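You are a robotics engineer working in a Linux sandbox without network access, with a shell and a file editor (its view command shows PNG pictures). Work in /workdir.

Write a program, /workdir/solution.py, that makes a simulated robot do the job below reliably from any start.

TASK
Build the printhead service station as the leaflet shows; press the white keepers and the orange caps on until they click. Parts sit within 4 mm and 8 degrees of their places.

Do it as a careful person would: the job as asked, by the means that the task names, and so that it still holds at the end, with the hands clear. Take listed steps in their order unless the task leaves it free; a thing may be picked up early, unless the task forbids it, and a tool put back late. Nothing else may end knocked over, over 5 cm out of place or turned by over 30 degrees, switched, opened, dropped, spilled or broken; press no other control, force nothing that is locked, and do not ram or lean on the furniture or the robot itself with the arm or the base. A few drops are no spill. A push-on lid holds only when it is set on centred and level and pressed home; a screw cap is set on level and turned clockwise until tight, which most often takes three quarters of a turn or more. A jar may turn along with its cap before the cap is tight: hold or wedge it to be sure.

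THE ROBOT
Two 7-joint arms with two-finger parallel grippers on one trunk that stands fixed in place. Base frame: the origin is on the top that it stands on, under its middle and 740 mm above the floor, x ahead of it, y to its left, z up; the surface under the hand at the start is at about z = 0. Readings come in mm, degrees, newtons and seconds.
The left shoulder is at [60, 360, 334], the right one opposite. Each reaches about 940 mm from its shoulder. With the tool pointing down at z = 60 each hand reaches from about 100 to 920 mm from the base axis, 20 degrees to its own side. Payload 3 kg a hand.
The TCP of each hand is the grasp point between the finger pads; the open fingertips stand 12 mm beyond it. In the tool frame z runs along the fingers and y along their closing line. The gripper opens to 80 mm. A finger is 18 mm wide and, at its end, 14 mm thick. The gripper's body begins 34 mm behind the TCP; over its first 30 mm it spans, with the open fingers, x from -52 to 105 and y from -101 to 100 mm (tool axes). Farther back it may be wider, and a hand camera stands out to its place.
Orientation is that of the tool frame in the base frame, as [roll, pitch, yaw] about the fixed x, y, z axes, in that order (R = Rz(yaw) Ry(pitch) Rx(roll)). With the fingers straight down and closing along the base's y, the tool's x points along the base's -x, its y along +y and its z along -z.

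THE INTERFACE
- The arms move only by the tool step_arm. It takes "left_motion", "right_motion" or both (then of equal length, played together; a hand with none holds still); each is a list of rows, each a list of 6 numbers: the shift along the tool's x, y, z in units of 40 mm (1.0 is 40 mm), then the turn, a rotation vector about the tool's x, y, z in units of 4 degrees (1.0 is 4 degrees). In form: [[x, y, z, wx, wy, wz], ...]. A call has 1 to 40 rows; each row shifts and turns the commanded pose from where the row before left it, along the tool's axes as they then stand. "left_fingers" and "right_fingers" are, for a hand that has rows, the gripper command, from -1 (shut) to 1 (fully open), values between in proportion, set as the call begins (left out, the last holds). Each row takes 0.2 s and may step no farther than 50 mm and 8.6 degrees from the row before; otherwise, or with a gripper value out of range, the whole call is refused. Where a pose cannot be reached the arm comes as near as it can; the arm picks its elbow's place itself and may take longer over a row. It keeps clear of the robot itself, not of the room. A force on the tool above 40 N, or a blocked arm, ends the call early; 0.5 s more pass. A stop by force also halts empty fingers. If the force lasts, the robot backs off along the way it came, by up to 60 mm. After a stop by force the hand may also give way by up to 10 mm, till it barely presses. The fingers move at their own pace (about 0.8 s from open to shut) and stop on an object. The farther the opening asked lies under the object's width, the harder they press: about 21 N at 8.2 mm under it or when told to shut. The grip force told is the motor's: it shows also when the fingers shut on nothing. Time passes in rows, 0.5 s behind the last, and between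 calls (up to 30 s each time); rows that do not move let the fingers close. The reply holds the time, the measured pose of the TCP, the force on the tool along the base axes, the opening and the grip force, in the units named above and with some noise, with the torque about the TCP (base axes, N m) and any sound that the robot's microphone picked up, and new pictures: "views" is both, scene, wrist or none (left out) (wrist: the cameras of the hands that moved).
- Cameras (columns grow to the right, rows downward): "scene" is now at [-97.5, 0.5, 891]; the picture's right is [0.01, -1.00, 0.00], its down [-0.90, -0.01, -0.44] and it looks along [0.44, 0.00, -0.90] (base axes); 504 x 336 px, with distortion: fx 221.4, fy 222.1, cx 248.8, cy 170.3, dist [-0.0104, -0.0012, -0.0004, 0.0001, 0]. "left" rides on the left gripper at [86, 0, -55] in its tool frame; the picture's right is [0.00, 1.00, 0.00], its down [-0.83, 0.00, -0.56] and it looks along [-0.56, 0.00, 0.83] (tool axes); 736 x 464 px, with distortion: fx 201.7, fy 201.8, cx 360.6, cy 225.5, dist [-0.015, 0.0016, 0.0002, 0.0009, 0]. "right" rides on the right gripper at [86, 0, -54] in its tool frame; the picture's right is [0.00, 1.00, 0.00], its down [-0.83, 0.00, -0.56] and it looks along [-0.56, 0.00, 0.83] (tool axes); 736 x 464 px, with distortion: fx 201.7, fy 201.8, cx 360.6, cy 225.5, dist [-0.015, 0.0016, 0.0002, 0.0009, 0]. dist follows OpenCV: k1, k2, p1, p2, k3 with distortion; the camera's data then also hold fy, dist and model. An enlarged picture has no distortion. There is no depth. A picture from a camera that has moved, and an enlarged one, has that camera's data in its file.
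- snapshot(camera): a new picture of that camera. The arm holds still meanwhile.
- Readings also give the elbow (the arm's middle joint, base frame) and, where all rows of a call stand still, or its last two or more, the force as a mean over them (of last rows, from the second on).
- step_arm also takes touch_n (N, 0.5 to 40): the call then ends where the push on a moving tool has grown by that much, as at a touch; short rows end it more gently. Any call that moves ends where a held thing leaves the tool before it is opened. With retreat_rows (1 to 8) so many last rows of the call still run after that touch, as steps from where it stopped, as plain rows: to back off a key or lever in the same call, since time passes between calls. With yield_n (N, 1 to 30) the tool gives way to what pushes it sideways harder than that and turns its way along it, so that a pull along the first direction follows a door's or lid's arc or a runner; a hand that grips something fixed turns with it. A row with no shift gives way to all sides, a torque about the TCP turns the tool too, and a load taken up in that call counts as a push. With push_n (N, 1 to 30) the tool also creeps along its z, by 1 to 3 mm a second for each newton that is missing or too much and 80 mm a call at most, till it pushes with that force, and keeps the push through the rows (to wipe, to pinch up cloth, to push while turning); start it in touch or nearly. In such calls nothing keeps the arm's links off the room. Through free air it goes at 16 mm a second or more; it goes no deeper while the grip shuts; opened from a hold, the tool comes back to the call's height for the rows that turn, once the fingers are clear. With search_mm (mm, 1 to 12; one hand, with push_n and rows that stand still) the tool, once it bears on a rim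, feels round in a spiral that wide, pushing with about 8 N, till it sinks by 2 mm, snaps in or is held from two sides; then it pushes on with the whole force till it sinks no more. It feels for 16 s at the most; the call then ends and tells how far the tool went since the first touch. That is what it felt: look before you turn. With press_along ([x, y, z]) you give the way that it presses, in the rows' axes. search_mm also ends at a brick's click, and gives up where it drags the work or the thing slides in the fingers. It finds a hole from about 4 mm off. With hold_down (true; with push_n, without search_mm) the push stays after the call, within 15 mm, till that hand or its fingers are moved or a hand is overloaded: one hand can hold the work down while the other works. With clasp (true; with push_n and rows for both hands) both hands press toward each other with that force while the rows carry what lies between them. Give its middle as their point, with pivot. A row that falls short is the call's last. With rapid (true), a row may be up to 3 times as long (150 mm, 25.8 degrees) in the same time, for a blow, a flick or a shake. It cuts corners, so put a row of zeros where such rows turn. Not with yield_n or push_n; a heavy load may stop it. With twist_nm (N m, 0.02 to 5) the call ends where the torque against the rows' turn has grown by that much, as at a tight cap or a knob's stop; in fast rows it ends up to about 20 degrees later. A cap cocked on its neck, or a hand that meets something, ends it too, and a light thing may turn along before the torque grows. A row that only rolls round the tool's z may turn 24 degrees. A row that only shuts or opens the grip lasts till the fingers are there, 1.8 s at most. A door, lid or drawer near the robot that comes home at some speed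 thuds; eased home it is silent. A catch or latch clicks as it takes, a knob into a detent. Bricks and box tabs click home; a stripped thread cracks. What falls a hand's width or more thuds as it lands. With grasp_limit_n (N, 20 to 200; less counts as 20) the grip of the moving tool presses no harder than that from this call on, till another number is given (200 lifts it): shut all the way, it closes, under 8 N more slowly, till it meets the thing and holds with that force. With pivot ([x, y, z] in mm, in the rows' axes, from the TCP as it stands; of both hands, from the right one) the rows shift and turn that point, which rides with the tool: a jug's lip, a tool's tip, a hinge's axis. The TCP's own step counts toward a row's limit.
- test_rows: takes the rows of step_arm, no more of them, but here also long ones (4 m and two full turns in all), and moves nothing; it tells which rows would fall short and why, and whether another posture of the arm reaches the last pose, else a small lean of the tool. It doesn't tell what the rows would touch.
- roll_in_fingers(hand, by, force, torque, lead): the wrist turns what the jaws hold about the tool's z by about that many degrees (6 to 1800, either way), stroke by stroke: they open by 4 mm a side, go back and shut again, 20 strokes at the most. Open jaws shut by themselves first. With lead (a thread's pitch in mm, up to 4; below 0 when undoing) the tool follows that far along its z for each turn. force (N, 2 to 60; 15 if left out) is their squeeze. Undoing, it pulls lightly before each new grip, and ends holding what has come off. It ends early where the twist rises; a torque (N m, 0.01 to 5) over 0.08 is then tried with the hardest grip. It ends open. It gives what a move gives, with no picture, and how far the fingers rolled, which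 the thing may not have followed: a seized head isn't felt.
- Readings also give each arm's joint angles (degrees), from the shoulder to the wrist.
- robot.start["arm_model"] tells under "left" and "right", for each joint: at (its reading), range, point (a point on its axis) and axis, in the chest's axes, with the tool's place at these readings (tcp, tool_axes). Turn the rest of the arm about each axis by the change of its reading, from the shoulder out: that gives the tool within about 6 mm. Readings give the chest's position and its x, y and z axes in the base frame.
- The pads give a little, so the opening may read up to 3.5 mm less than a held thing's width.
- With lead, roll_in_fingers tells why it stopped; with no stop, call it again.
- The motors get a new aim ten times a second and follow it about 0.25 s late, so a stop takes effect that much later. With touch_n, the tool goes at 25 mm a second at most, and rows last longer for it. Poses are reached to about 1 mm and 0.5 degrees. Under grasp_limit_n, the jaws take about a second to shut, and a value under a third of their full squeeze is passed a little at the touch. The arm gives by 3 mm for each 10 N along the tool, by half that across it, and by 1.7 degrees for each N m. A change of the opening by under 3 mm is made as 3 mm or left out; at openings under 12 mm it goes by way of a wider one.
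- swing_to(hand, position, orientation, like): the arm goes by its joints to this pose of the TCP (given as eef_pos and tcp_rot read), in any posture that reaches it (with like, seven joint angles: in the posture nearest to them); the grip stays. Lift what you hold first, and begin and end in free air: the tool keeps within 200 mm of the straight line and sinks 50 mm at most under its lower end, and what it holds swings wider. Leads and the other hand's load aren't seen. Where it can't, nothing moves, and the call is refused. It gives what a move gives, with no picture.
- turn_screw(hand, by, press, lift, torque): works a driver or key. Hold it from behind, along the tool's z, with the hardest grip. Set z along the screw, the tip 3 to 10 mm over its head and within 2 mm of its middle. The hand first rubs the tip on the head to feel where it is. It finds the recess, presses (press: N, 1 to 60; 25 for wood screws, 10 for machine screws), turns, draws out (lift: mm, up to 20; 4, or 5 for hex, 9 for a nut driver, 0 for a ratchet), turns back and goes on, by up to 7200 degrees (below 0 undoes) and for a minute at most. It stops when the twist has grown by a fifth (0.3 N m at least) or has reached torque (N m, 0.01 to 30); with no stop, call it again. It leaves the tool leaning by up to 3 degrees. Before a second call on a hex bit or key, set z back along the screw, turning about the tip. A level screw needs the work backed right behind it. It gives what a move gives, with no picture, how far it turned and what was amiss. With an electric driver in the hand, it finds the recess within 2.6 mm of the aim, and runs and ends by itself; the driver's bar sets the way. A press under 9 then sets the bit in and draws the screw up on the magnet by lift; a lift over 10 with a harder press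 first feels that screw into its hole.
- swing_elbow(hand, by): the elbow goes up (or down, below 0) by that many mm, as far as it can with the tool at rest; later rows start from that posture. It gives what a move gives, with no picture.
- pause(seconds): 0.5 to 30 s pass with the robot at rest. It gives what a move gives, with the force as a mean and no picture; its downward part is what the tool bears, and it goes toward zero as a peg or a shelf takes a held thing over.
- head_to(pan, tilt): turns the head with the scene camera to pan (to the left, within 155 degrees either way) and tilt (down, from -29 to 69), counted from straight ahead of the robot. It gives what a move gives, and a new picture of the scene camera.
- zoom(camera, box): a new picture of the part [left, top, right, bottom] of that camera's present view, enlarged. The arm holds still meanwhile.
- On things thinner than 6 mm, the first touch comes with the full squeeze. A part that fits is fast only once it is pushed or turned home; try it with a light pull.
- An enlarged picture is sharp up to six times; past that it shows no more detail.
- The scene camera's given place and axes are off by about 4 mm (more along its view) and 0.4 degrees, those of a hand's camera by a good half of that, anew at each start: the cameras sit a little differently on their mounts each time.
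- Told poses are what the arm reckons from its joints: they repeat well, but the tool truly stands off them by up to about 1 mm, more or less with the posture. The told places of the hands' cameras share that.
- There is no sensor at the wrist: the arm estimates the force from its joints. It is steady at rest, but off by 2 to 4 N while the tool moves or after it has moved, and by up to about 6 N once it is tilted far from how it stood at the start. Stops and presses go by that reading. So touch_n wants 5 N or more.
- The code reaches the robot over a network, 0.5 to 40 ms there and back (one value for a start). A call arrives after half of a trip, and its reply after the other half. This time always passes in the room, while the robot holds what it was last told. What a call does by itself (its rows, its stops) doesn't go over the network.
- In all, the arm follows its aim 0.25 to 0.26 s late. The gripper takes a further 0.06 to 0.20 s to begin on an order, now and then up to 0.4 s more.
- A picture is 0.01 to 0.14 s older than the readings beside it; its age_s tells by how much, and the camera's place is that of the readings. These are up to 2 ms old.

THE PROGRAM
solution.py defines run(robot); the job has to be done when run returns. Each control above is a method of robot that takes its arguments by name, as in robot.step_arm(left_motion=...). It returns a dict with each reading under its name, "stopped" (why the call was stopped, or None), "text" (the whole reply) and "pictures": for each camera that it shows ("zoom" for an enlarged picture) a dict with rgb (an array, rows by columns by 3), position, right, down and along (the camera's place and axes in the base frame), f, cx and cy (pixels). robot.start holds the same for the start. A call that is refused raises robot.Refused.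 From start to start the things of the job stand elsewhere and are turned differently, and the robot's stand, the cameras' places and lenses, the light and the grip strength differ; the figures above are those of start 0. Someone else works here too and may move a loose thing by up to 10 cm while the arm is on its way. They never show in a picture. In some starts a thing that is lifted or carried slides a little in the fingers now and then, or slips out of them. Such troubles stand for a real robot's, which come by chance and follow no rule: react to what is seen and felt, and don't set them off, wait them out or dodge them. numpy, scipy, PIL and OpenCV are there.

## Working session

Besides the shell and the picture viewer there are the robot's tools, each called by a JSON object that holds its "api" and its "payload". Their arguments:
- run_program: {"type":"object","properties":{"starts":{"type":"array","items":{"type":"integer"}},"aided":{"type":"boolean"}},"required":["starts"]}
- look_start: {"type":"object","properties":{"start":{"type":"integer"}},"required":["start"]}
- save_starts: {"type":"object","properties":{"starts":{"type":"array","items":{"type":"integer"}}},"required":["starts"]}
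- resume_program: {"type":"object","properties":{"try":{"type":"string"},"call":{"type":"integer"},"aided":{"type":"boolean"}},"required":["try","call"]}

Start 0 reads:
time_s: 0.0
left_eef_pos: [560.5, 180.0, 290.9]
left_tcp_rot: [180.0, 0.0, 180.0]
left_force: [0.0, 0.0, 0.0]
left_moment: [0.0, 0.0, 0.0]
left_width: 79.9
left_finger_force: 0.0
left_joint angles: [15.4, -0.1, 4.4, 125.0, 0.0, 55.1, 19.8]
left_elbow: [137.0, 331.9, 649.9]
right_eef_pos: [584.7, -353.9, 286.2]
right_tcp_rot: [-180.0, 0.0, -180.0]
right_force: [0.0, 0.0, 0.0]
right_moment: [0.0, 0.0, 0.0]
right_width: 79.9
right_finger_force: 0.0
right_joint angles: [0.2, -0.9, 0.5, 126.8, 0.0, 54.1, 0.7]
right_elbow: [138.1, -358.9, 650.7]
chest position: [-0.1, 0.0, 333.9]
chest axes: [[1.0, -0.0002, 0.0], [0.0002, 1.0, 0.0], [0.0, 0.0, 1.0]]
head pan, tilt: [0.5, 64.0]
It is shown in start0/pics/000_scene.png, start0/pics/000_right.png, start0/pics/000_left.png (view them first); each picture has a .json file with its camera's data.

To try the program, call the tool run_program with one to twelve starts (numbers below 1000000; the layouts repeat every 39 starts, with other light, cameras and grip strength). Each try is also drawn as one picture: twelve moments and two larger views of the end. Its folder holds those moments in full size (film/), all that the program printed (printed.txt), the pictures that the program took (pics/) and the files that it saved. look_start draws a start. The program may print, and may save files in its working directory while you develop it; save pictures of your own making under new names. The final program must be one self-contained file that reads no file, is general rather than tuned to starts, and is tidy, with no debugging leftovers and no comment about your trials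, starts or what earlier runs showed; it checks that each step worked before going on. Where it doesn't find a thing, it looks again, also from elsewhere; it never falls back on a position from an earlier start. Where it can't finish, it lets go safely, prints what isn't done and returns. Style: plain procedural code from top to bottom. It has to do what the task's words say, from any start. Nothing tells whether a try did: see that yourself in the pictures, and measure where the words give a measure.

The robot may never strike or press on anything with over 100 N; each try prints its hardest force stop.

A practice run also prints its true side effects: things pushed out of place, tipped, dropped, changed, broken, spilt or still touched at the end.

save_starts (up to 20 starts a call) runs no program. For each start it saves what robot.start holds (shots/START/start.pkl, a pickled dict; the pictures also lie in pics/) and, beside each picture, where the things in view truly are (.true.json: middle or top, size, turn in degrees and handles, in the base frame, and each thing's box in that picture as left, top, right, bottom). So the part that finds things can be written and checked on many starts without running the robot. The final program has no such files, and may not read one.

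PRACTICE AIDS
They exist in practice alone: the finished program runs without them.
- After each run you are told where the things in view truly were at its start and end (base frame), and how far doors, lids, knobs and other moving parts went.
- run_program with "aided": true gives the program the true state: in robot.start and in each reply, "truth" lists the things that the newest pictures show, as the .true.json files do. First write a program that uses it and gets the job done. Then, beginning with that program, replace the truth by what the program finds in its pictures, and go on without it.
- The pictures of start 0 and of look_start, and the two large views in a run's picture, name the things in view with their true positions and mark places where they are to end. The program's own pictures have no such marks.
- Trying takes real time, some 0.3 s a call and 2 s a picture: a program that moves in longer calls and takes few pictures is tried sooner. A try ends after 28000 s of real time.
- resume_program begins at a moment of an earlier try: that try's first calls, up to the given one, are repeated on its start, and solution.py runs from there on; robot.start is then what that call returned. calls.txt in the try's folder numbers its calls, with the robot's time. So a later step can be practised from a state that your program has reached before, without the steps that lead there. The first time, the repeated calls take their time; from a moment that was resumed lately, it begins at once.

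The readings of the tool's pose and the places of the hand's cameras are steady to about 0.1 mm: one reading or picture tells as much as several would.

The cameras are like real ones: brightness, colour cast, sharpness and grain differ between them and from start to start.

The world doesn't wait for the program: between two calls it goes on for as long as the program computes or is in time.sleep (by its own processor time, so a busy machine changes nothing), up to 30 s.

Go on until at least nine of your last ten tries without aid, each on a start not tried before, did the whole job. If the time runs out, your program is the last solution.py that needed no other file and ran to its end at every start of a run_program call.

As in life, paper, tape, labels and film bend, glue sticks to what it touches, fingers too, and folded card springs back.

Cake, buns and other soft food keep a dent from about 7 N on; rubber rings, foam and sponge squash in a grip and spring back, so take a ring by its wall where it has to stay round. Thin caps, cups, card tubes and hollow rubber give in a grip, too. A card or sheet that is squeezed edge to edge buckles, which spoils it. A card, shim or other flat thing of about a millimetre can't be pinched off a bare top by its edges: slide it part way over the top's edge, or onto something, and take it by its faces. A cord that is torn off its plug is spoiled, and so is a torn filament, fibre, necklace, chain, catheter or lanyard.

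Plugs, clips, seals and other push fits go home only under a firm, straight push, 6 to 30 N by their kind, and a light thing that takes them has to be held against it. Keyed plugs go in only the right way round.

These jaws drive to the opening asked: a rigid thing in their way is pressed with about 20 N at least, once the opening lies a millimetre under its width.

```bash
cd /workdir; ls -laR . | head -50; cat start0/pics/*.json; nproc; free -g; python3 -c "import cv2, scipy, numpy; print(cv2.__version__, scipy.__version__, numpy.__version__)"
```

```text
.:
total 16
drwxr-xr-x  4 agent agent 4096 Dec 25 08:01 .
drwxr-xr-x 22 root  root  4096 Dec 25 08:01 ..
drwxr-xr-x  2 agent agent 4096 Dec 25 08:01 pics
drwxr-xr-x  3 agent agent 4096 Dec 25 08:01 start0

./pics:
total 8
drwxr-xr-x 2 agent agent 4096 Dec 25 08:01 .
drwxr-xr-x 4 agent agent 4096 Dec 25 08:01 ..

./start0:
total 12
drwxr-xr-x 3 agent agent 4096 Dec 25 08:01 .
drwxr-xr-x 4 agent agent 4096 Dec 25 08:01 ..
drwxr-xr-x 2 agent agent 4096 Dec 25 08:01 pics

./start0/pics:
total 1084
drwxr-xr-x 2 agent agent   4096 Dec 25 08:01 .
drwxr-xr-x 3 agent agent   4096 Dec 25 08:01 ..
-rw-r--r-- 1 agent agent    269 Jan  1  1970 000_left.json
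-rw-r--r-- 1 agent agent 418926 Jan  1  1970 000_left.png
-rw-r--r-- 1 agent agent    271 Jan  1  1970 000_right.json
-rw-r--r-- 1 agent agent 424854 Jan  1  1970 000_right.png
-rw-r--r-- 1 agent agent    269 Jan  1  1970 000_scene.json
-rw-r--r-- 1 agent agent 241208 Jan  1  1970 000_scene.png
{"position": [475.0, 180.2, 345.4], "right": [0.001, 1.0, -0.0004], "down": [0.8268, -0.0006, 0.5624], "along": [0.5624, -0.001, -0.8269], "f": 201.7, "cx": 360.6, "cy": 225.5, "fy": 201.8, "dist": [-0.015, 0.0016, 0.0002, 0.0009, 0], "model": "radial", "age_s": 0.026}{"position": [499.4, -353.8, 340.0], "right": [0.0011, 1.0, -0.0004], "down": [0.8267, -0.0007, 0.5626], "along": [0.5626, -0.001, -0.8267], "f": 201.7, "cx": 360.6, "cy": 225.5, "fy": 201.8, "dist": [-0.015, 0.0016, 0.0002, 0.0009, 0], "model": "radial", "age_s": 0.021}{"position": [-97.5, 0.5, 891.0], "right": [0.0078, -1.0, 0.0], "down": [-0.8984, -0.007, -0.4391], "along": [0.4391, 0.0034, -0.8984], "f": 221.4, "cx": 248.8, "cy": 170.3, "fy": 222.1, "dist": [-0.0104, -0.0012, -0.0004, 0.0001, 0], "model": "radial", "age_s": 0.048}2
               total        used        free      shared  buff/cache   available
Mem:               3           0           3           0           0           3
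Swap:              0           0           0
4.12.0 1.16.1 2.3.5
```

View /workdir/start0/pics/000_scene.png

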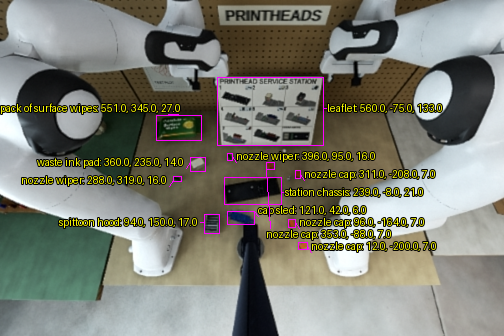

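View /workdir/start0/pics/000_right.png

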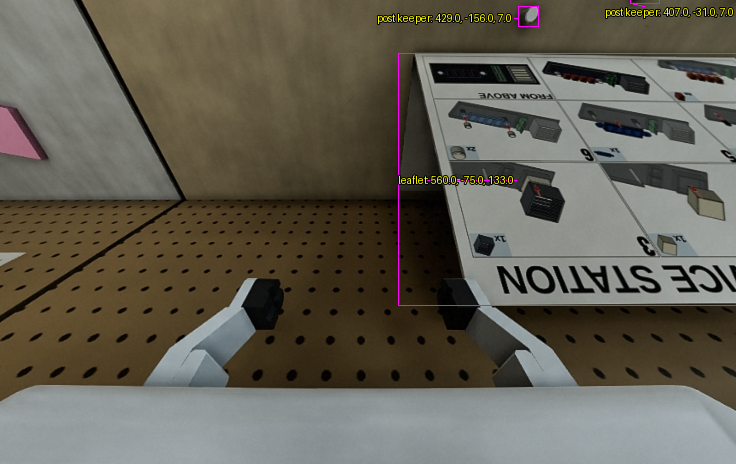

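View /workdir/start0/pics/000_left.png

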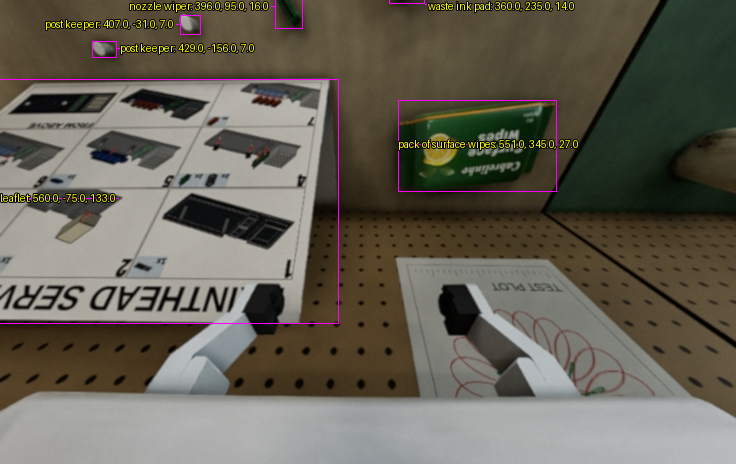

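{"api": "save_starts", "payload": {"starts": [0,1,2,3,4,5,6,7,8,9,10,11,12,13,14,15,16,17,18,19]}}

```text
shots/0: start.pkl, pics/000_scene.true.json, pics/000_right.true.json, pics/000_left.true.json
shots/1: start.pkl, pics/000_scene.true.json, pics/000_right.true.json, pics/000_left.true.json
shots/2: start.pkl, pics/000_scene.true.json, pics/000_right.true.json, pics/000_left.true.json
shots/3: start.pkl, pics/000_scene.true.json, pics/000_right.true.json, pics/000_left.true.json
shots/4: start.pkl, pics/000_scene.true.json, pics/000_right.true.json, pics/000_left.true.json
shots/5: start.pkl, pics/000_scene.true.json, pics/000_right.true.json, pics/000_left.true.json
shots/6: start.pkl, pics/000_scene.true.json, pics/000_right.true.json, pics/000_left.true.json
shots/7: start.pkl, pics/000_scene.true.json, pics/000_right.true.json, pics/000_left.true.json
shots/8: start.pkl, pics/000_scene.true.json, pics/000_right.true.json, pics/000_left.true.json
shots/9: start.pkl, pics/000_scene.true.json, pics/000_right.true.json, pics/000_left.true.json
shots/10: start.pkl, pics/000_scene.true.json, pics/000_right.true.json, pics/000_left.true.json
shots/11: start.pkl, pics/000_scene.true.json, pics/000_right.true.json, pics/000_left.true.json
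shots/12: start.pkl, pics/000_scene.true.json, pics/000_right.true.json, pics/000_left.true.json
shots/13: start.pkl, pics/000_scene.true.json, pics/000_right.true.json, pics/000_left.true.json
shots/14: start.pkl, pics/000_scene.true.json, pics/000_right.true.json, pics/000_left.true.json
shots/15: start.pkl, pics/000_scene.true.json, pics/000_right.true.json, pics/000_left.true.json
shots/16: start.pkl, pics/000_scene.true.json, pics/000_right.true.json, pics/000_left.true.json
shots/17: start.pkl, pics/000_scene.true.json, pics/000_right.true.json, pics/000_left.true.json
shots/18: start.pkl, pics/000_scene.true.json, pics/000_right.true.json, pics/000_left.true.json
shots/19: start.pkl, pics/000_scene.true.json, pics/000_right.true.json, pics/000_left.true.json
```

```bash
cd /workdir; cat > solution.py <<'EOF'
import numpy as np, pickle
def run(robot):
    s = robot.start
    print({k: v for k, v in s.items() if k not in ('pictures',)})
    r = robot.zoom(camera='scene', box=[210, 72, 330, 152])
    print(r['text'])
    print({k: v for k, v in r['pictures']['zoom'].items() if k != 'rgb'}, r['pictures']['zoom']['rgb'].shape)
    for b in ([215,85,275,125],[265,85,325,125],[215,110,275,150],[265,110,325,150],[215,165,299,221],[160,140,340,260]):
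        r = robot.zoom(camera='scene', box=b)
EOF
```

```text
(no output)
```

{"api": "run_program", "payload": {"starts": [0], "aided": true}}

```text
start 0: the program ran to its end; ended at 0 s after 7 calls; force stops 0; side effects: none; picture: runs/002_start0/film.png
truly, at the start (base frame, mm): station chassis middle [239.0, -8.0, 21.0], turned 101.0 degrees; waste ink pad middle [360.0, 235.0, 14.0], turned -148.0 degrees; spittoon hood middle [94.0, 150.0, 17.0], turned -91.0 degrees; nozzle wiper middle [288.0, 319.0, 16.0], turned -9.0 degrees; nozzle wiper middle [396.0, 95.0, 16.0], turned -56.0 degrees; cap sled middle [121.0, 42.0, 6.0], turned -107.0 degrees; post keeper middle [407.0, -31.0, 7.0], turned -72.0 degrees; post keeper middle [429.0, -156.0, 7.0], turned -101.0 degrees; nozzle cap middle [311.0, -208.0, 7.0], turned -105.0 degrees; nozzle cap middle [353.0, -88.0, 7.0], turned 136.0 degrees; nozzle cap middle [12.0, -200.0, 7.0], turned 22.0 degrees; nozzle cap middle [96.0, -164.0, 7.0], turned -77.0 degrees; pack of surface wipes middle [551.0, 345.0, 27.0], turned -83.0 degrees; leaflet middle [560.0, -75.0, 133.0], turned -90.0 degrees
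truly, at the end (base frame, mm): station chassis middle [239.0, -8.0, 21.0], turned 101.0 degrees; waste ink pad middle [360.0, 235.0, 14.0], turned -148.0 degrees; spittoon hood middle [94.0, 150.0, 17.0], turned -91.0 degrees; nozzle wiper middle [288.0, 319.0, 16.0], turned -9.0 degrees; nozzle wiper middle [396.0, 95.0, 16.0], turned -56.0 degrees; sled spring middle [233.0, -318.0, 10.0], turned 11.0 degrees; sled spring middle [290.0, -167.0, 10.0], turned -151.0 degrees; cap sled middle [121.0, 42.0, 6.0], turned -107.0 degrees; post keeper middle [407.0, -31.0, 7.0], turned -72.0 degrees; post keeper middle [429.0, -156.0, 7.0], turned -101.0 degrees; nozzle cap middle [311.0, -208.0, 7.0], turned -105.0 degrees; nozzle cap middle [353.0, -88.0, 7.0], turned 136.0 degrees; nozzle cap middle [12.0, -200.0, 7.0], turned 22.0 degrees; nozzle cap middle [96.0, -164.0, 7.0], turned -77.0 degrees; pack of surface wipes middle [551.0, 345.0, 27.0], turned -83.0 degrees; leaflet middle [560.0, -75.0, 133.0], turned -90.0 degrees
], 'size': [13.0, 28.0, 18.0], 'yaw': -105.0, 'tilt': 90, 'foot_top_z': [0.0, 13.0]}, {'name': 'nozzle cap', 'centre': [353.0, -88.0, 7.0], 'size': [13.0, 28.0, 18.0], 'yaw': 136.0, 'tilt': 90, 'foot_top_z': [0.0, 13.0]}, {'name': 'nozzle cap', 'centre': [12.0, -200.0, 7.0], 'size': [13.0, 28.0, 18.0], 'yaw': 22.0, 'tilt': 90, 'foot_top_z': [0.0, 13.0]}, {'name': 'nozzle cap', 'centre': [96.0, -164.0, 7.0], 'size': [13.0, 28.0, 18.0], 'yaw': -77.0, 'tilt': 90, 'foot_top_z': [0.0, 13.0]}, {'name': 'pack of surface wipes', 'centre': [551.0, 345.0, 27.0], 'size': [215.0, 112.0, 53.0], 'yaw': -83.0, 'tilt': 0, 'foot_top_z': [0.0, 53.0]}, {'name': 'leaflet', 'centre': [560.0, -75.0, 133.0], 'size': [420.0, 193.0, 265.0], 'yaw': -90.0, 'tilt': 0, 'foot_top_z':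 [0.0, 265.0]}], 'arm_model': {'left': {'at': [15.42, -0.13, 4.37, 125.03, 0.01, 55.12, 19.78], 'range': [[-164.0, 164.0], [-99.0, 99.0], [-164.0, 164.0], [6.0, 174.0], [-164.0, 164.0], [-33.0, 179.0], [-209.0, 119.0]], 'point': [[60.0, 360.0, 0.0], [60.0, 360.0, 0.0], [59.3, 360.2, 316.0], [136.9, 332.3, 316.2], [477.7, 209.7, 164.2], [477.7, 209.7, 164.2], [560.5, 179.9, 57.2]], 'axis': [[0.0, 0.0, -1.0], [0.2658, 0.964, 0.0], [0.0022, -0.0006, -1.0], [0.3385, 0.941, 0.0002], [-0.7718, 0.2775, 0.5721], [0.3383, 0.941, 0.0], [0.0002, -0.0001, 1.0]], 'slides': [False, False, False, False, False, False, False], 'tcp': [560.5, 180.0, -42.8], 'tool_axes': [[-1.0, 0.0, 0.0002], [0.0, 1.0, 0.0001], [-0.0002, 0.0001, -1.0]]}, 'right': {'at': [0.22, -0.89, 0.46, 126.78, 0.03, 54.11, 0.66], 'range': [[-164.0, 164.0], [-99.0, 99.0], [-164.0, 164.0], [6.0, 174.0], [-164.0, 164.0], [-33.0, 179.0], [-209.0, 119.0]], 'point': [[60.0, -360.0, 0.0], [60.0, -360.0, 0.0], [55.1, -360.0, 316.0], [137.6, -359.0, 317.3], [497.0, -354.8, 159.0], [497.0, -354.8, 159.0], [585.0, -353.8, 52.0]], 'axis': [[0.0, 0.0, 1.0], [-0.0038, 1.0, 0.0], [-0.0155, -0.0001, 0.9999], [-0.0118, 0.9999, -0.0001], [0.8101, 0.0095, -0.5863], [-0.0115, 0.9999, 0.0003], [0.0, 0.0003, -1.0]], 'slides': [False, False, False, False, False, False, False], 'tcp': [585.0, -353.7, -48.0], 'tool_axes': [[-1.0, 0.0, 0.0], [0.0, 1.0, 0.0003], [0.0, 0.0003, -1.0]]}}}
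4.15 times; it has an f, cx and cy of its own
{'position': array([-9.75e+01,  5.00e-01,  8.91e+02]), 'right': array([ 0.008, -1.   ,  0.   ]), 'down': array([-0.8984, -0.0072, -0.4391]), 'along': array([ 0.4391,  0.0035, -0.8984]), 'f': 917.9, 'cx': 163.6, 'cy': 407.2, 'age_s': 0.028} (332, 504, 3)
```

```bash
cd /workdir; ls -R runs | head -60; cat runs/002_start0/calls.txt; cat shots/0/pics/000_scene.true.json; head -c 2500 runs/002_start0/printed.txt
```

```text
runs:
002_start0

runs/002_start0:
calls.txt
film
film.png
pics
printed.txt
solution.py

runs/002_start0/film:
00_0s.png
01_0s.png
02_0s.png
03_0s.png
04_0s.png
05_0s.png
06_0s.png
07_0s.png
08_0s.png
09_0s.png
10_0s.png
11_0s.png

runs/002_start0/pics:
000_left.json
000_left.png
000_right.json
000_right.png
000_scene.json
000_scene.png
001_zoom.json
001_zoom.png
002_zoom.json
002_zoom.png
003_zoom.json
003_zoom.png
004_zoom.json
004_zoom.png
005_zoom.json
005_zoom.png
006_zoom.json
006_zoom.png
007_zoom.json
007_zoom.png
1 0.1 s zoom
2 0.1 s zoom
3 0.2 s zoom
4 0.2 s zoom
5 0.2 s zoom
6 0.3 s zoom
7 0.3 s zoom
{"time_s": 0.0, "things": [{"name": "station chassis", "centre": [239.0, -8.0, 21.0], "size": [232.0, 80.0, 42.0], "yaw": 101.0, "tilt": 0, "foot_top_z": [0.0, 42.0], "box": [224, 177, 281, 204]}, {"name": "waste ink pad", "centre": [360.0, 235.0, 14.0], "size": [36.0, 52.0, 28.0], "yaw": -148.0, "tilt": 0, "foot_top_z": [0.0, 28.0], "box": [190, 157, 205, 171]}, {"name": "spittoon hood", "centre": [94.0, 150.0, 17.0], "size": [49.0, 65.0, 34.0], "yaw": -91.0, "tilt": 0, "foot_top_z": [0.0, 34.0], "box": [204, 214, 219, 233]}, {"name": "nozzle wiper", "centre": [288.0, 319.0, 16.0], "size": [12.0, 24.0, 31.0], "yaw": -9.0, "tilt": 0, "foot_top_z": [0.0, 31.0], "box": [173, 176, 181, 181]}, {"name": "nozzle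 wiper", "centre": [396.0, 95.0, 16.0], "size": [12.0, 24.0, 31.0], "yaw": -56.0, "tilt": 0, "foot_top_z": [0.0, 31.0], "box": [227, 153, 232, 160]}, {"name": "cap sled", "centre": [121.0, 42.0, 6.0], "size": [115.0, 36.0, 11.0], "yaw": -107.0, "tilt": 0, "foot_top_z": [0.0, 11.0], "box": [227, 211, 254, 224]}, {"name": "post keeper", "centre": [407.0, -31.0, 7.0], "size": [14.0, 14.0, 14.0], "yaw": -72.0, "tilt": 0, "foot_top_z": [0.0, 14.0]}, {"name": "post keeper", "centre": [429.0, -156.0, 7.0], "size": [14.0, 14.0, 14.0], "yaw": -101.0, "tilt": 0, "foot_top_z": [0.0, 14.0]}, {"name": "nozzle cap", "centre": [311.0, -208.0, 7.0], "size": [13.0, 28.0, 18.0], "yaw": -105.0, "tilt": 90, "foot_top_z": [0.0, 13.0], "box": [295, 170, 300, 178]}, {"name": "nozzle cap", "centre": [353.0, -88.0, 7.0], "size": [13.0, 28.0, 18.0], "yaw": 136.0, "tilt": 90, "foot_top_z": [0.0, 13.0], "box": [266, 162, 274, 169]}, {"name": "nozzle cap", "centre": [12.0, -200.0, 7.0], "size": [13.0, 28.0, 18.0], "yaw": 22.0, "tilt": 90, "foot_top_z": [0.0, 13.0], "box": [298, 242, 307, 249]}, {"name": "nozzle cap", "centre": [96.0, -164.0, 7.0], "size": [13.0, 28.0, 18.0], "yaw": -77.0, "tilt": 90, "foot_top_z": [0.0, 13.0], "box": [288, 219, 295, 227]}, {"name": "pack of surface wipes", "centre": [551.0, 345.0, 27.0], "size": [215.0, 112.0, 53.0], "yaw": -83.0, "tilt": 0, "foot_top_z": [0.0, 53.0], "box": [156, 115, 201, 140]}, {"name": "leaflet", "centre": [560.0, -75.0, 133.0], "size": [420.0, 193.0, 265.0], "yaw": -90.0, "tilt": 0, "foot_top_z": [0.0, 265.0], "box": [217, 77, 323, 145]}]}{'stopped': None, 'text': 'time_s: 0.0\nleft_eef_pos: [560.5, 180.0, 290.9]\nleft_tcp_rot: [180.0, 0.0, 180.0]\nleft_force: [0.0, 0.0, 0.0]\nleft_moment: [0.0, 0.0, 0.0]\nleft_width: 79.9\nleft_finger_force: 0.0\nleft_joint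 angles: [15.4, -0.1, 4.4, 125.0, 0.0, 55.1, 19.8]\nleft_elbow: [137.0, 331.9, 649.9]\nright_eef_pos: [584.7, -353.9, 286.2]\nright_tcp_rot: [-180.0, 0.0, -180.0]\nright_force: [0.0, 0.0, 0.0]\nright_moment: [0.0, 0.0, 0.0]\nright_width: 79.9\nright_finger_force: 0.0\nright_joint angles: [0.2, -0.9, 0.5, 126.8, 0.0, 54.1, 0.7]\nright_elbow: [138.1, -358.9, 650.7]\nchest position: [-0.1, 0.0, 333.9]\nchest axes: [[1.0, -0.0002, 0.0], [0.0002, 1.0, 0.0], [0.0, 0.0, 1.0]]\nhead pan, tilt: [0.5, 64.0]', 'time_s': 0.0, 'left_eef_pos': [560.5, 180.0, 290.9], 'left_tcp_rot': [180.0, 0.0, 180.0], 'left_force': [0.0, 0.0, 0.0], 'left_moment': [0.0, 0.0, 0.0], 'left_width': 79.9, 'left_finger_force': 0.0, 'left_joint angles': [15.4, -0.1, 4.4, 125.0, 0.0, 55.1, 19.8], 'left_elbow': [137.0, 331.9, 649.9], 'right_eef_pos': [584.7, -353.9, 286.2], 'right_tcp_rot': [-180.0, 0.0, -180.0], 'right_force': [0.0, 0.0, 0.0], 'right_moment': [0.0, 0.0, 0.0], 'right_width': 79.9, 'right_finger_force': 0.0, 'right_joint angles': [0.2, -0.9, 0.5, 126.8, 0.0, 54.1, 0.7], 'right_elbow': [138.1, -358.9, 650.7], 'chest position': [-0.1, 0.0, 333.9], 'chest axes': [[1.0, -0.0002, 0.0], [0.0002, 1.0, 0.0], [0.0, 0.0, 1.0]], 'head pan, tilt': [0.5, 64.0], 'truth': [{'name': 'station chassis', 'centre': [239.0, -8.0, 21.0], 'size': [232.0, 80.0, 42.0], 'yaw': 101.0, 'tilt': 0, 'foot_top_z': [0.0, 42.0]}, {'name': 'waste ink pad', 'centre': [360.0, 235.0, 14.0], 'size': [36.0, 52.0, 28.0], 'yaw': -148.0, 'tilt': 0, 'foot_top_z': [0.0, 28.0]}, {'name': 'spittoon hood', 'centre': [94.0, 150.0, 17.0], 'size': [49.0, 65.0, 34.0], 'yaw': -91.0, 'tilt': 0, 'foot_top_z': [0.0, 34.0]}, {'name': 'nozzle wiper', 'centre': [288.0, 319.0, 16.0], 'size': [12.0, 24.0, 31.0], 'yaw': -9.0, 'tilt': 0, 'foot_top_z': [0.0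, 31.0]}, {'name': 'nozzle wiper', 'centre': [396.0, 95.0, 16.0], 'size': [12.0, 24.0, 31.0], 'yaw': -56.0, 'tilt': 0, 'foot_top_z': [0.0, 31.0]}, {'name': 'cap sled', 'centre': [121.0, 42.0, 6.0], 'size': [115.0, 36.0, 11.0], 'yaw': -107.0, 'tilt': 0, 'foot_top_z': [0.0, 11.0]}, {'name': 'post keeper', 'centre': [407.0, -31.0, 7.0], 'size': [14.0, 14.0, 14.0], 'yaw': -72.0, 'tilt': 0, 'foot_top_z': [0.0, 14.0]}, {'name': 'post keeper', 'centre': [429.0, -156.0, 7.0], 'si
```

View /workdir/runs/002_start0/film.png

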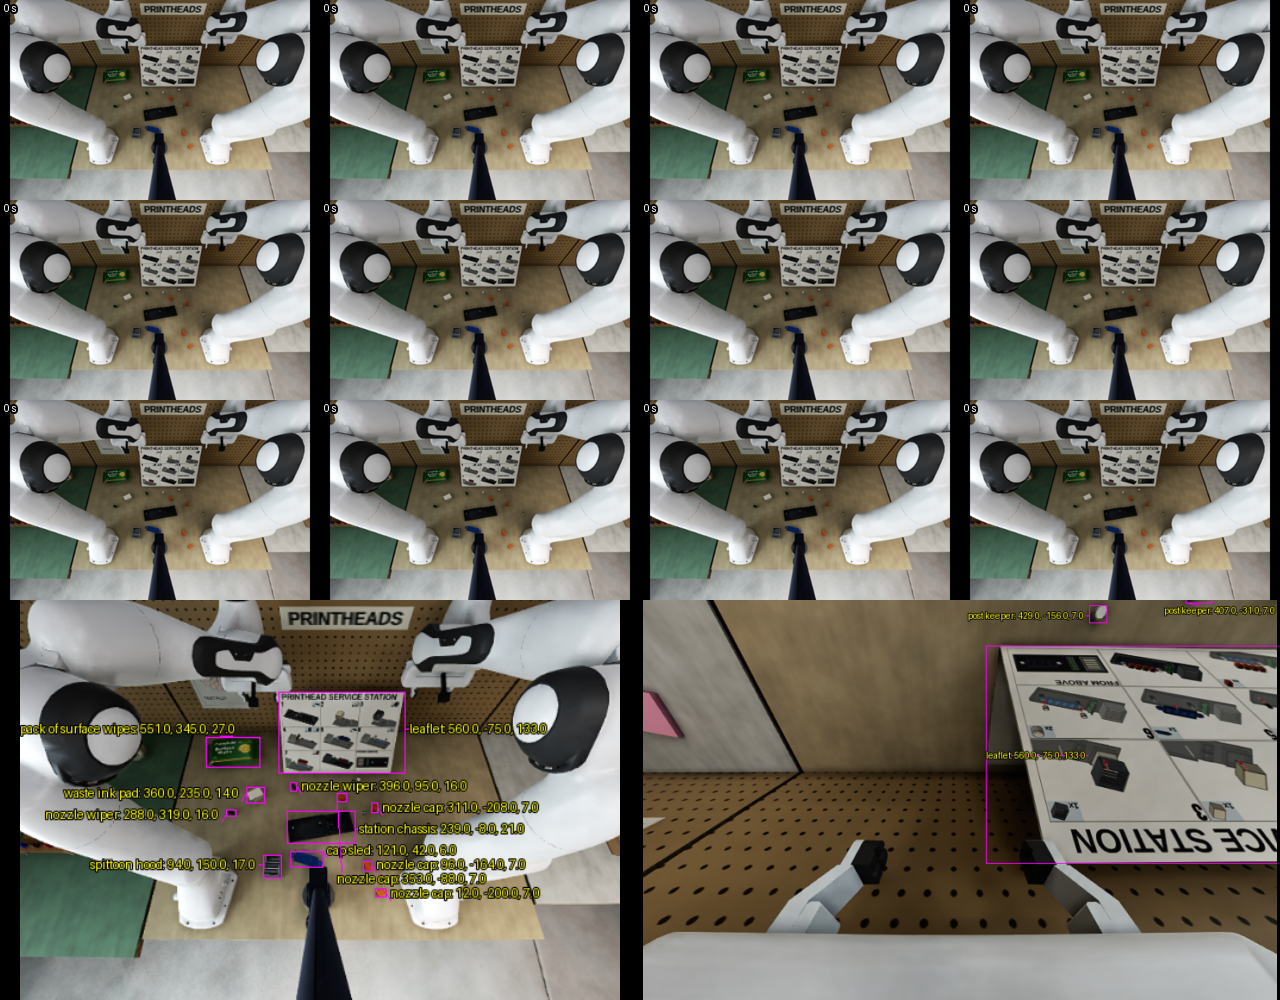

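```bash
cd /workdir; mkdir -p tmp; cat > mont.py <<'EOF'
import sys, numpy as np
from PIL import Image
def mont(files, out, cols=2, scale=1.0):
    ims=[Image.open(f).convert('RGB') if isinstance(f,str) else Image.fromarray(f) for f in files]
    if scale!=1: ims=[i.resize((int(i.width*scale),int(i.height*scale)),Image.LANCZOS) for i in ims]
    w=max(i.width for i in ims); h=max(i.height for i in ims)
    rows=(len(ims)+cols-1)//cols
    M=Image.new('RGB',(w*cols,h*rows))
    for k,i in enumerate(ims): M.paste(i,((k%cols)*w,(k//cols)*h))
    M.save(out)
if __name__=='__main__':
    mont(sys.argv[4:],sys.argv[1],int(sys.argv[2]),float(sys.argv[3]))
EOF
python3 mont.py tmp/a.png 2 1.5 runs/002_start0/pics/00[2345]_zoom.png; python3 mont.py tmp/b.png 2 1.5 runs/002_start0/pics/00[167]_zoom.png
```

```text
(no output)
```

View /workdir/tmp/a.png

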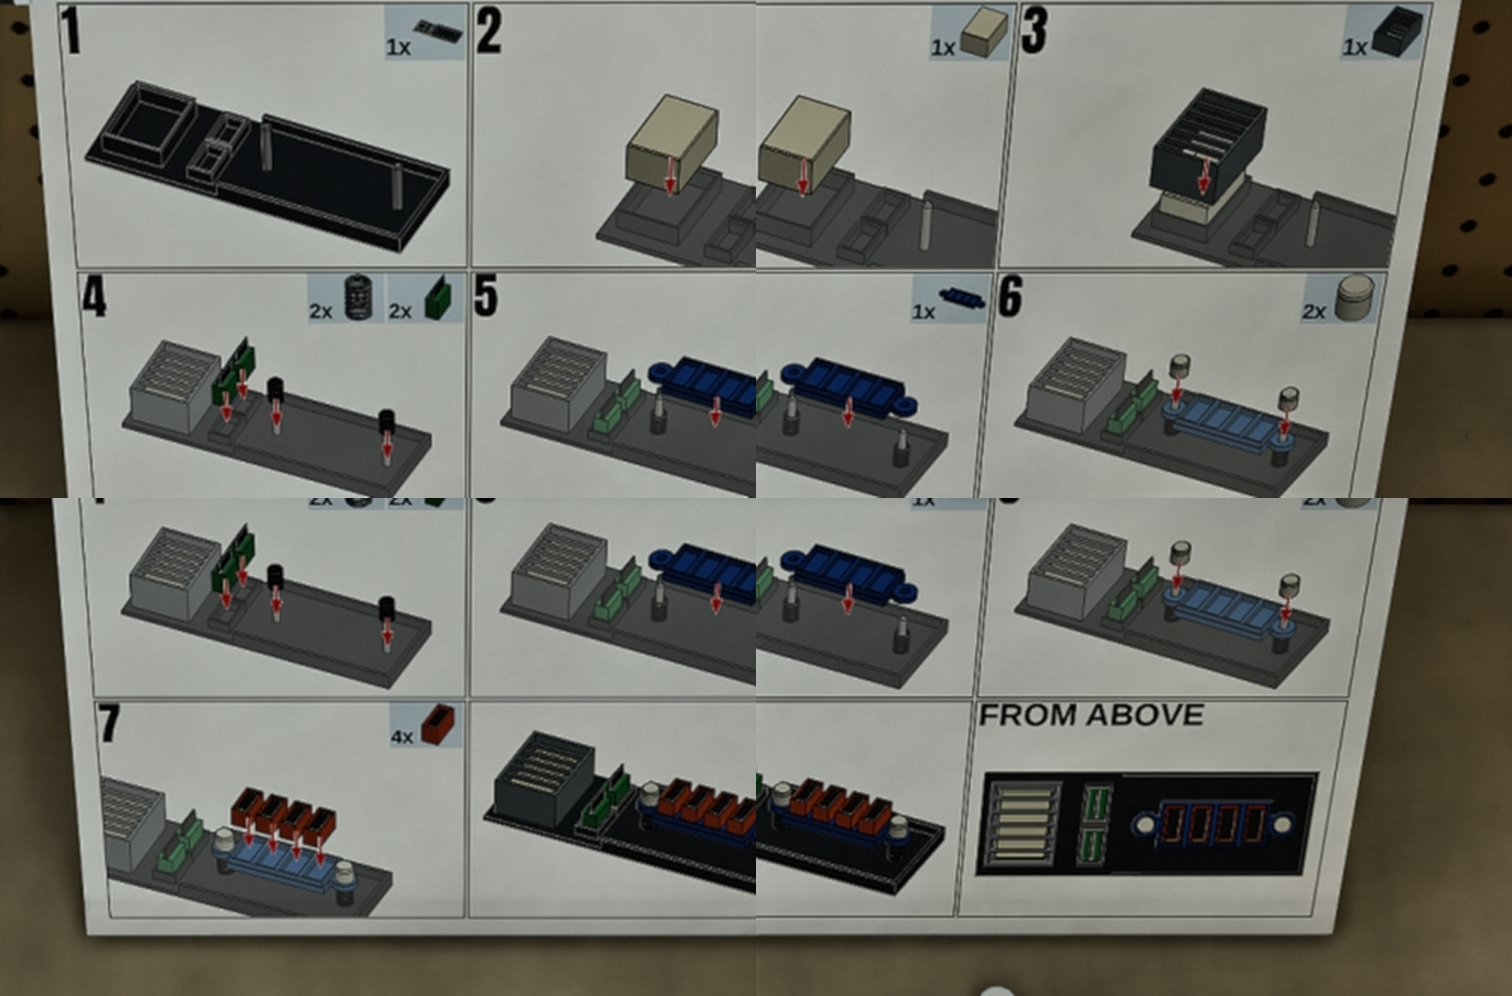

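View /workdir/tmp/b.png

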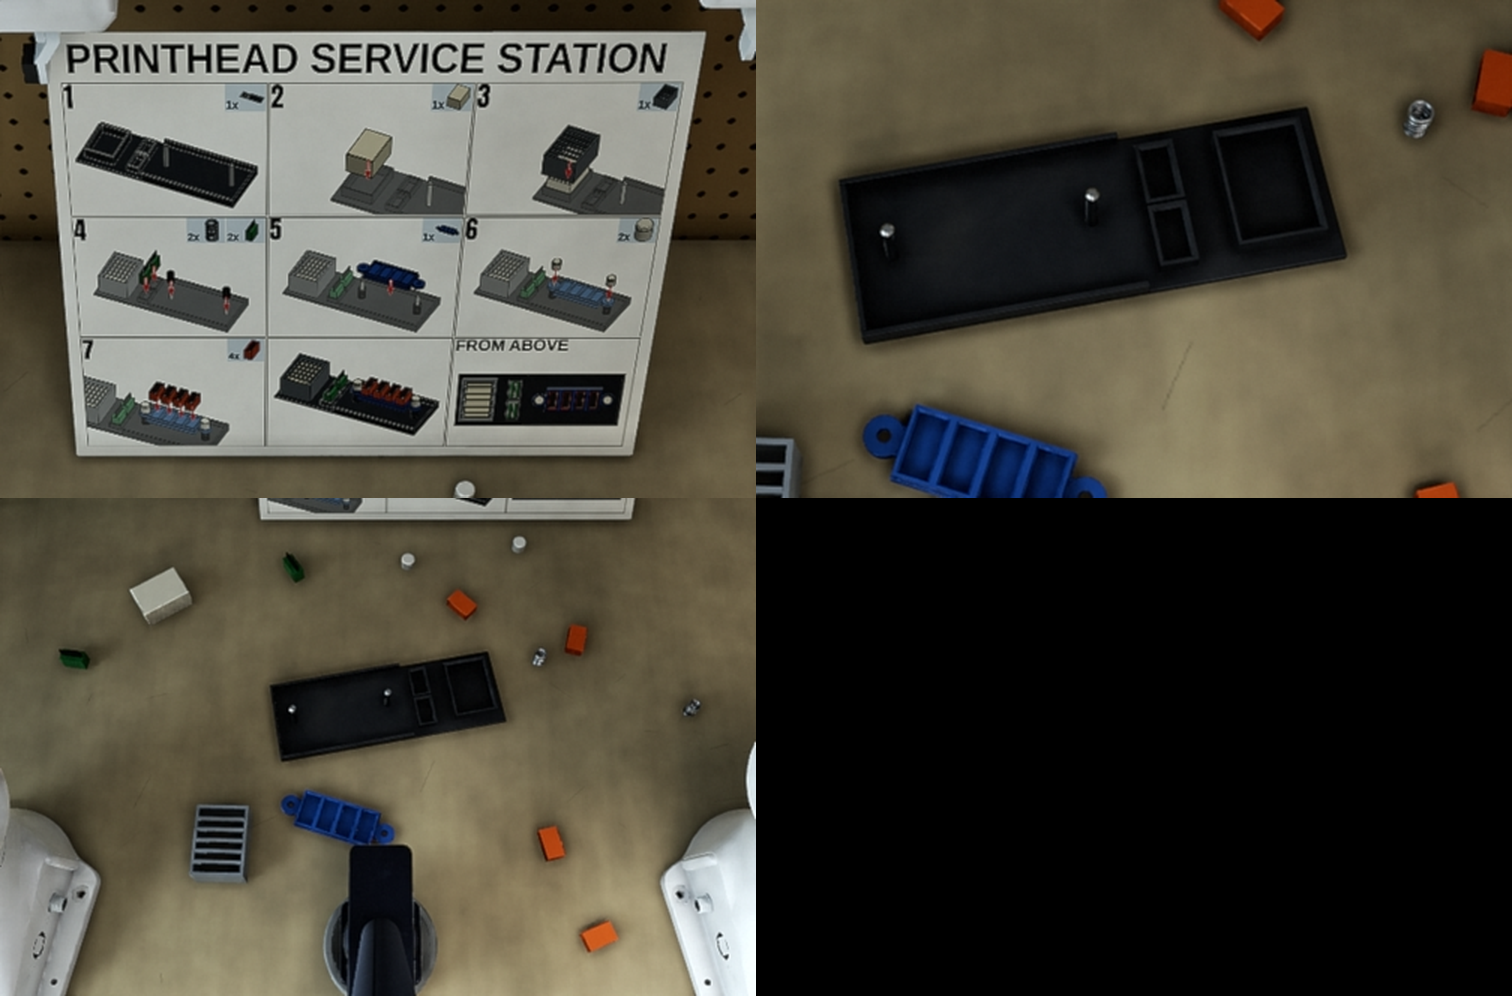

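{"api": "save_starts", "payload": {"starts": [20,21,22,23,24,25]}}

```text
shots/20: start.pkl, pics/000_scene.true.json, pics/000_right.true.json, pics/000_left.true.json
shots/21: start.pkl, pics/000_scene.true.json, pics/000_right.true.json, pics/000_left.true.json
shots/22: start.pkl, pics/000_scene.true.json, pics/000_right.true.json, pics/000_left.true.json
shots/23: start.pkl, pics/000_scene.true.json, pics/000_right.true.json, pics/000_left.true.json
shots/24: start.pkl, pics/000_scene.true.json, pics/000_right.true.json, pics/000_left.true.json
shots/25: start.pkl, pics/000_scene.true.json, pics/000_right.true.json, pics/000_left.true.json
```

```bash
cd /workdir; python3 - <<'EOF'
import json,glob,pickle
for s in range(20):
    T={}
    for c in ('scene','left','right'):
        for t in json.load(open(f'shots/{s}/pics/000_{c}.true.json'))['things']:
            T[(t['name'],tuple(t['centre']))]=t
    st=pickle.load(open(f'shots/{s}/start.pkl','rb'))
    print('==',s, st['left_eef_pos'], st['right_eef_pos'], st['head pan, tilt'], st['chest position'])
    short={'station chassis':'CH','waste ink pad':'pad','spittoon hood':'hood','nozzle wiper':'wip','cap sled':'sled','post keeper':'keep','nozzle cap':'cap','sled spring':'spr'}
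    print('  '+'; '.join(f"{short.get(t['name'],t['name'])} {[int(v) for v in t['centre']]} y{int(t['yaw'])}"+(f" t{t['tilt']}" if t['tilt'] else '') for t in sorted(T.values(),key=lambda t:t['name'])))
sizes={}
for f in glob.glob('shots/*/pics/*.true.json'):
    for t in json.load(open(f))['things']:
        sizes.setdefault(t['name'],set()).add(tuple(t['size']))
for k,v in sizes.items(): print(k,v)
EOF
```

```text
== 0 [560.5, 180.0, 290.9] [584.7, -353.9, 286.2] [0.5, 64.0] [-0.1, 0.0, 333.9]
  sled [121, 42, 6] y-107; leaflet [560, -75, 133] y-90; cap [311, -208, 7] y-105 t90; cap [353, -88, 7] y136 t90; cap [12, -200, 7] y22 t90; cap [96, -164, 7] y-77 t90; wip [288, 319, 16] y-9; wip [396, 95, 16] y-56; pack of surface wipes [551, 345, 27] y-83; keep [407, -31, 7] y-72; keep [429, -156, 7] y-101; hood [94, 150, 17] y-91; CH [239, -8, 21] y101; pad [360, 235, 14] y-148Traceback (most recent call last):
  File "<stdin>", line 8, in <module>
KeyError: 'head pan, tilt'
```

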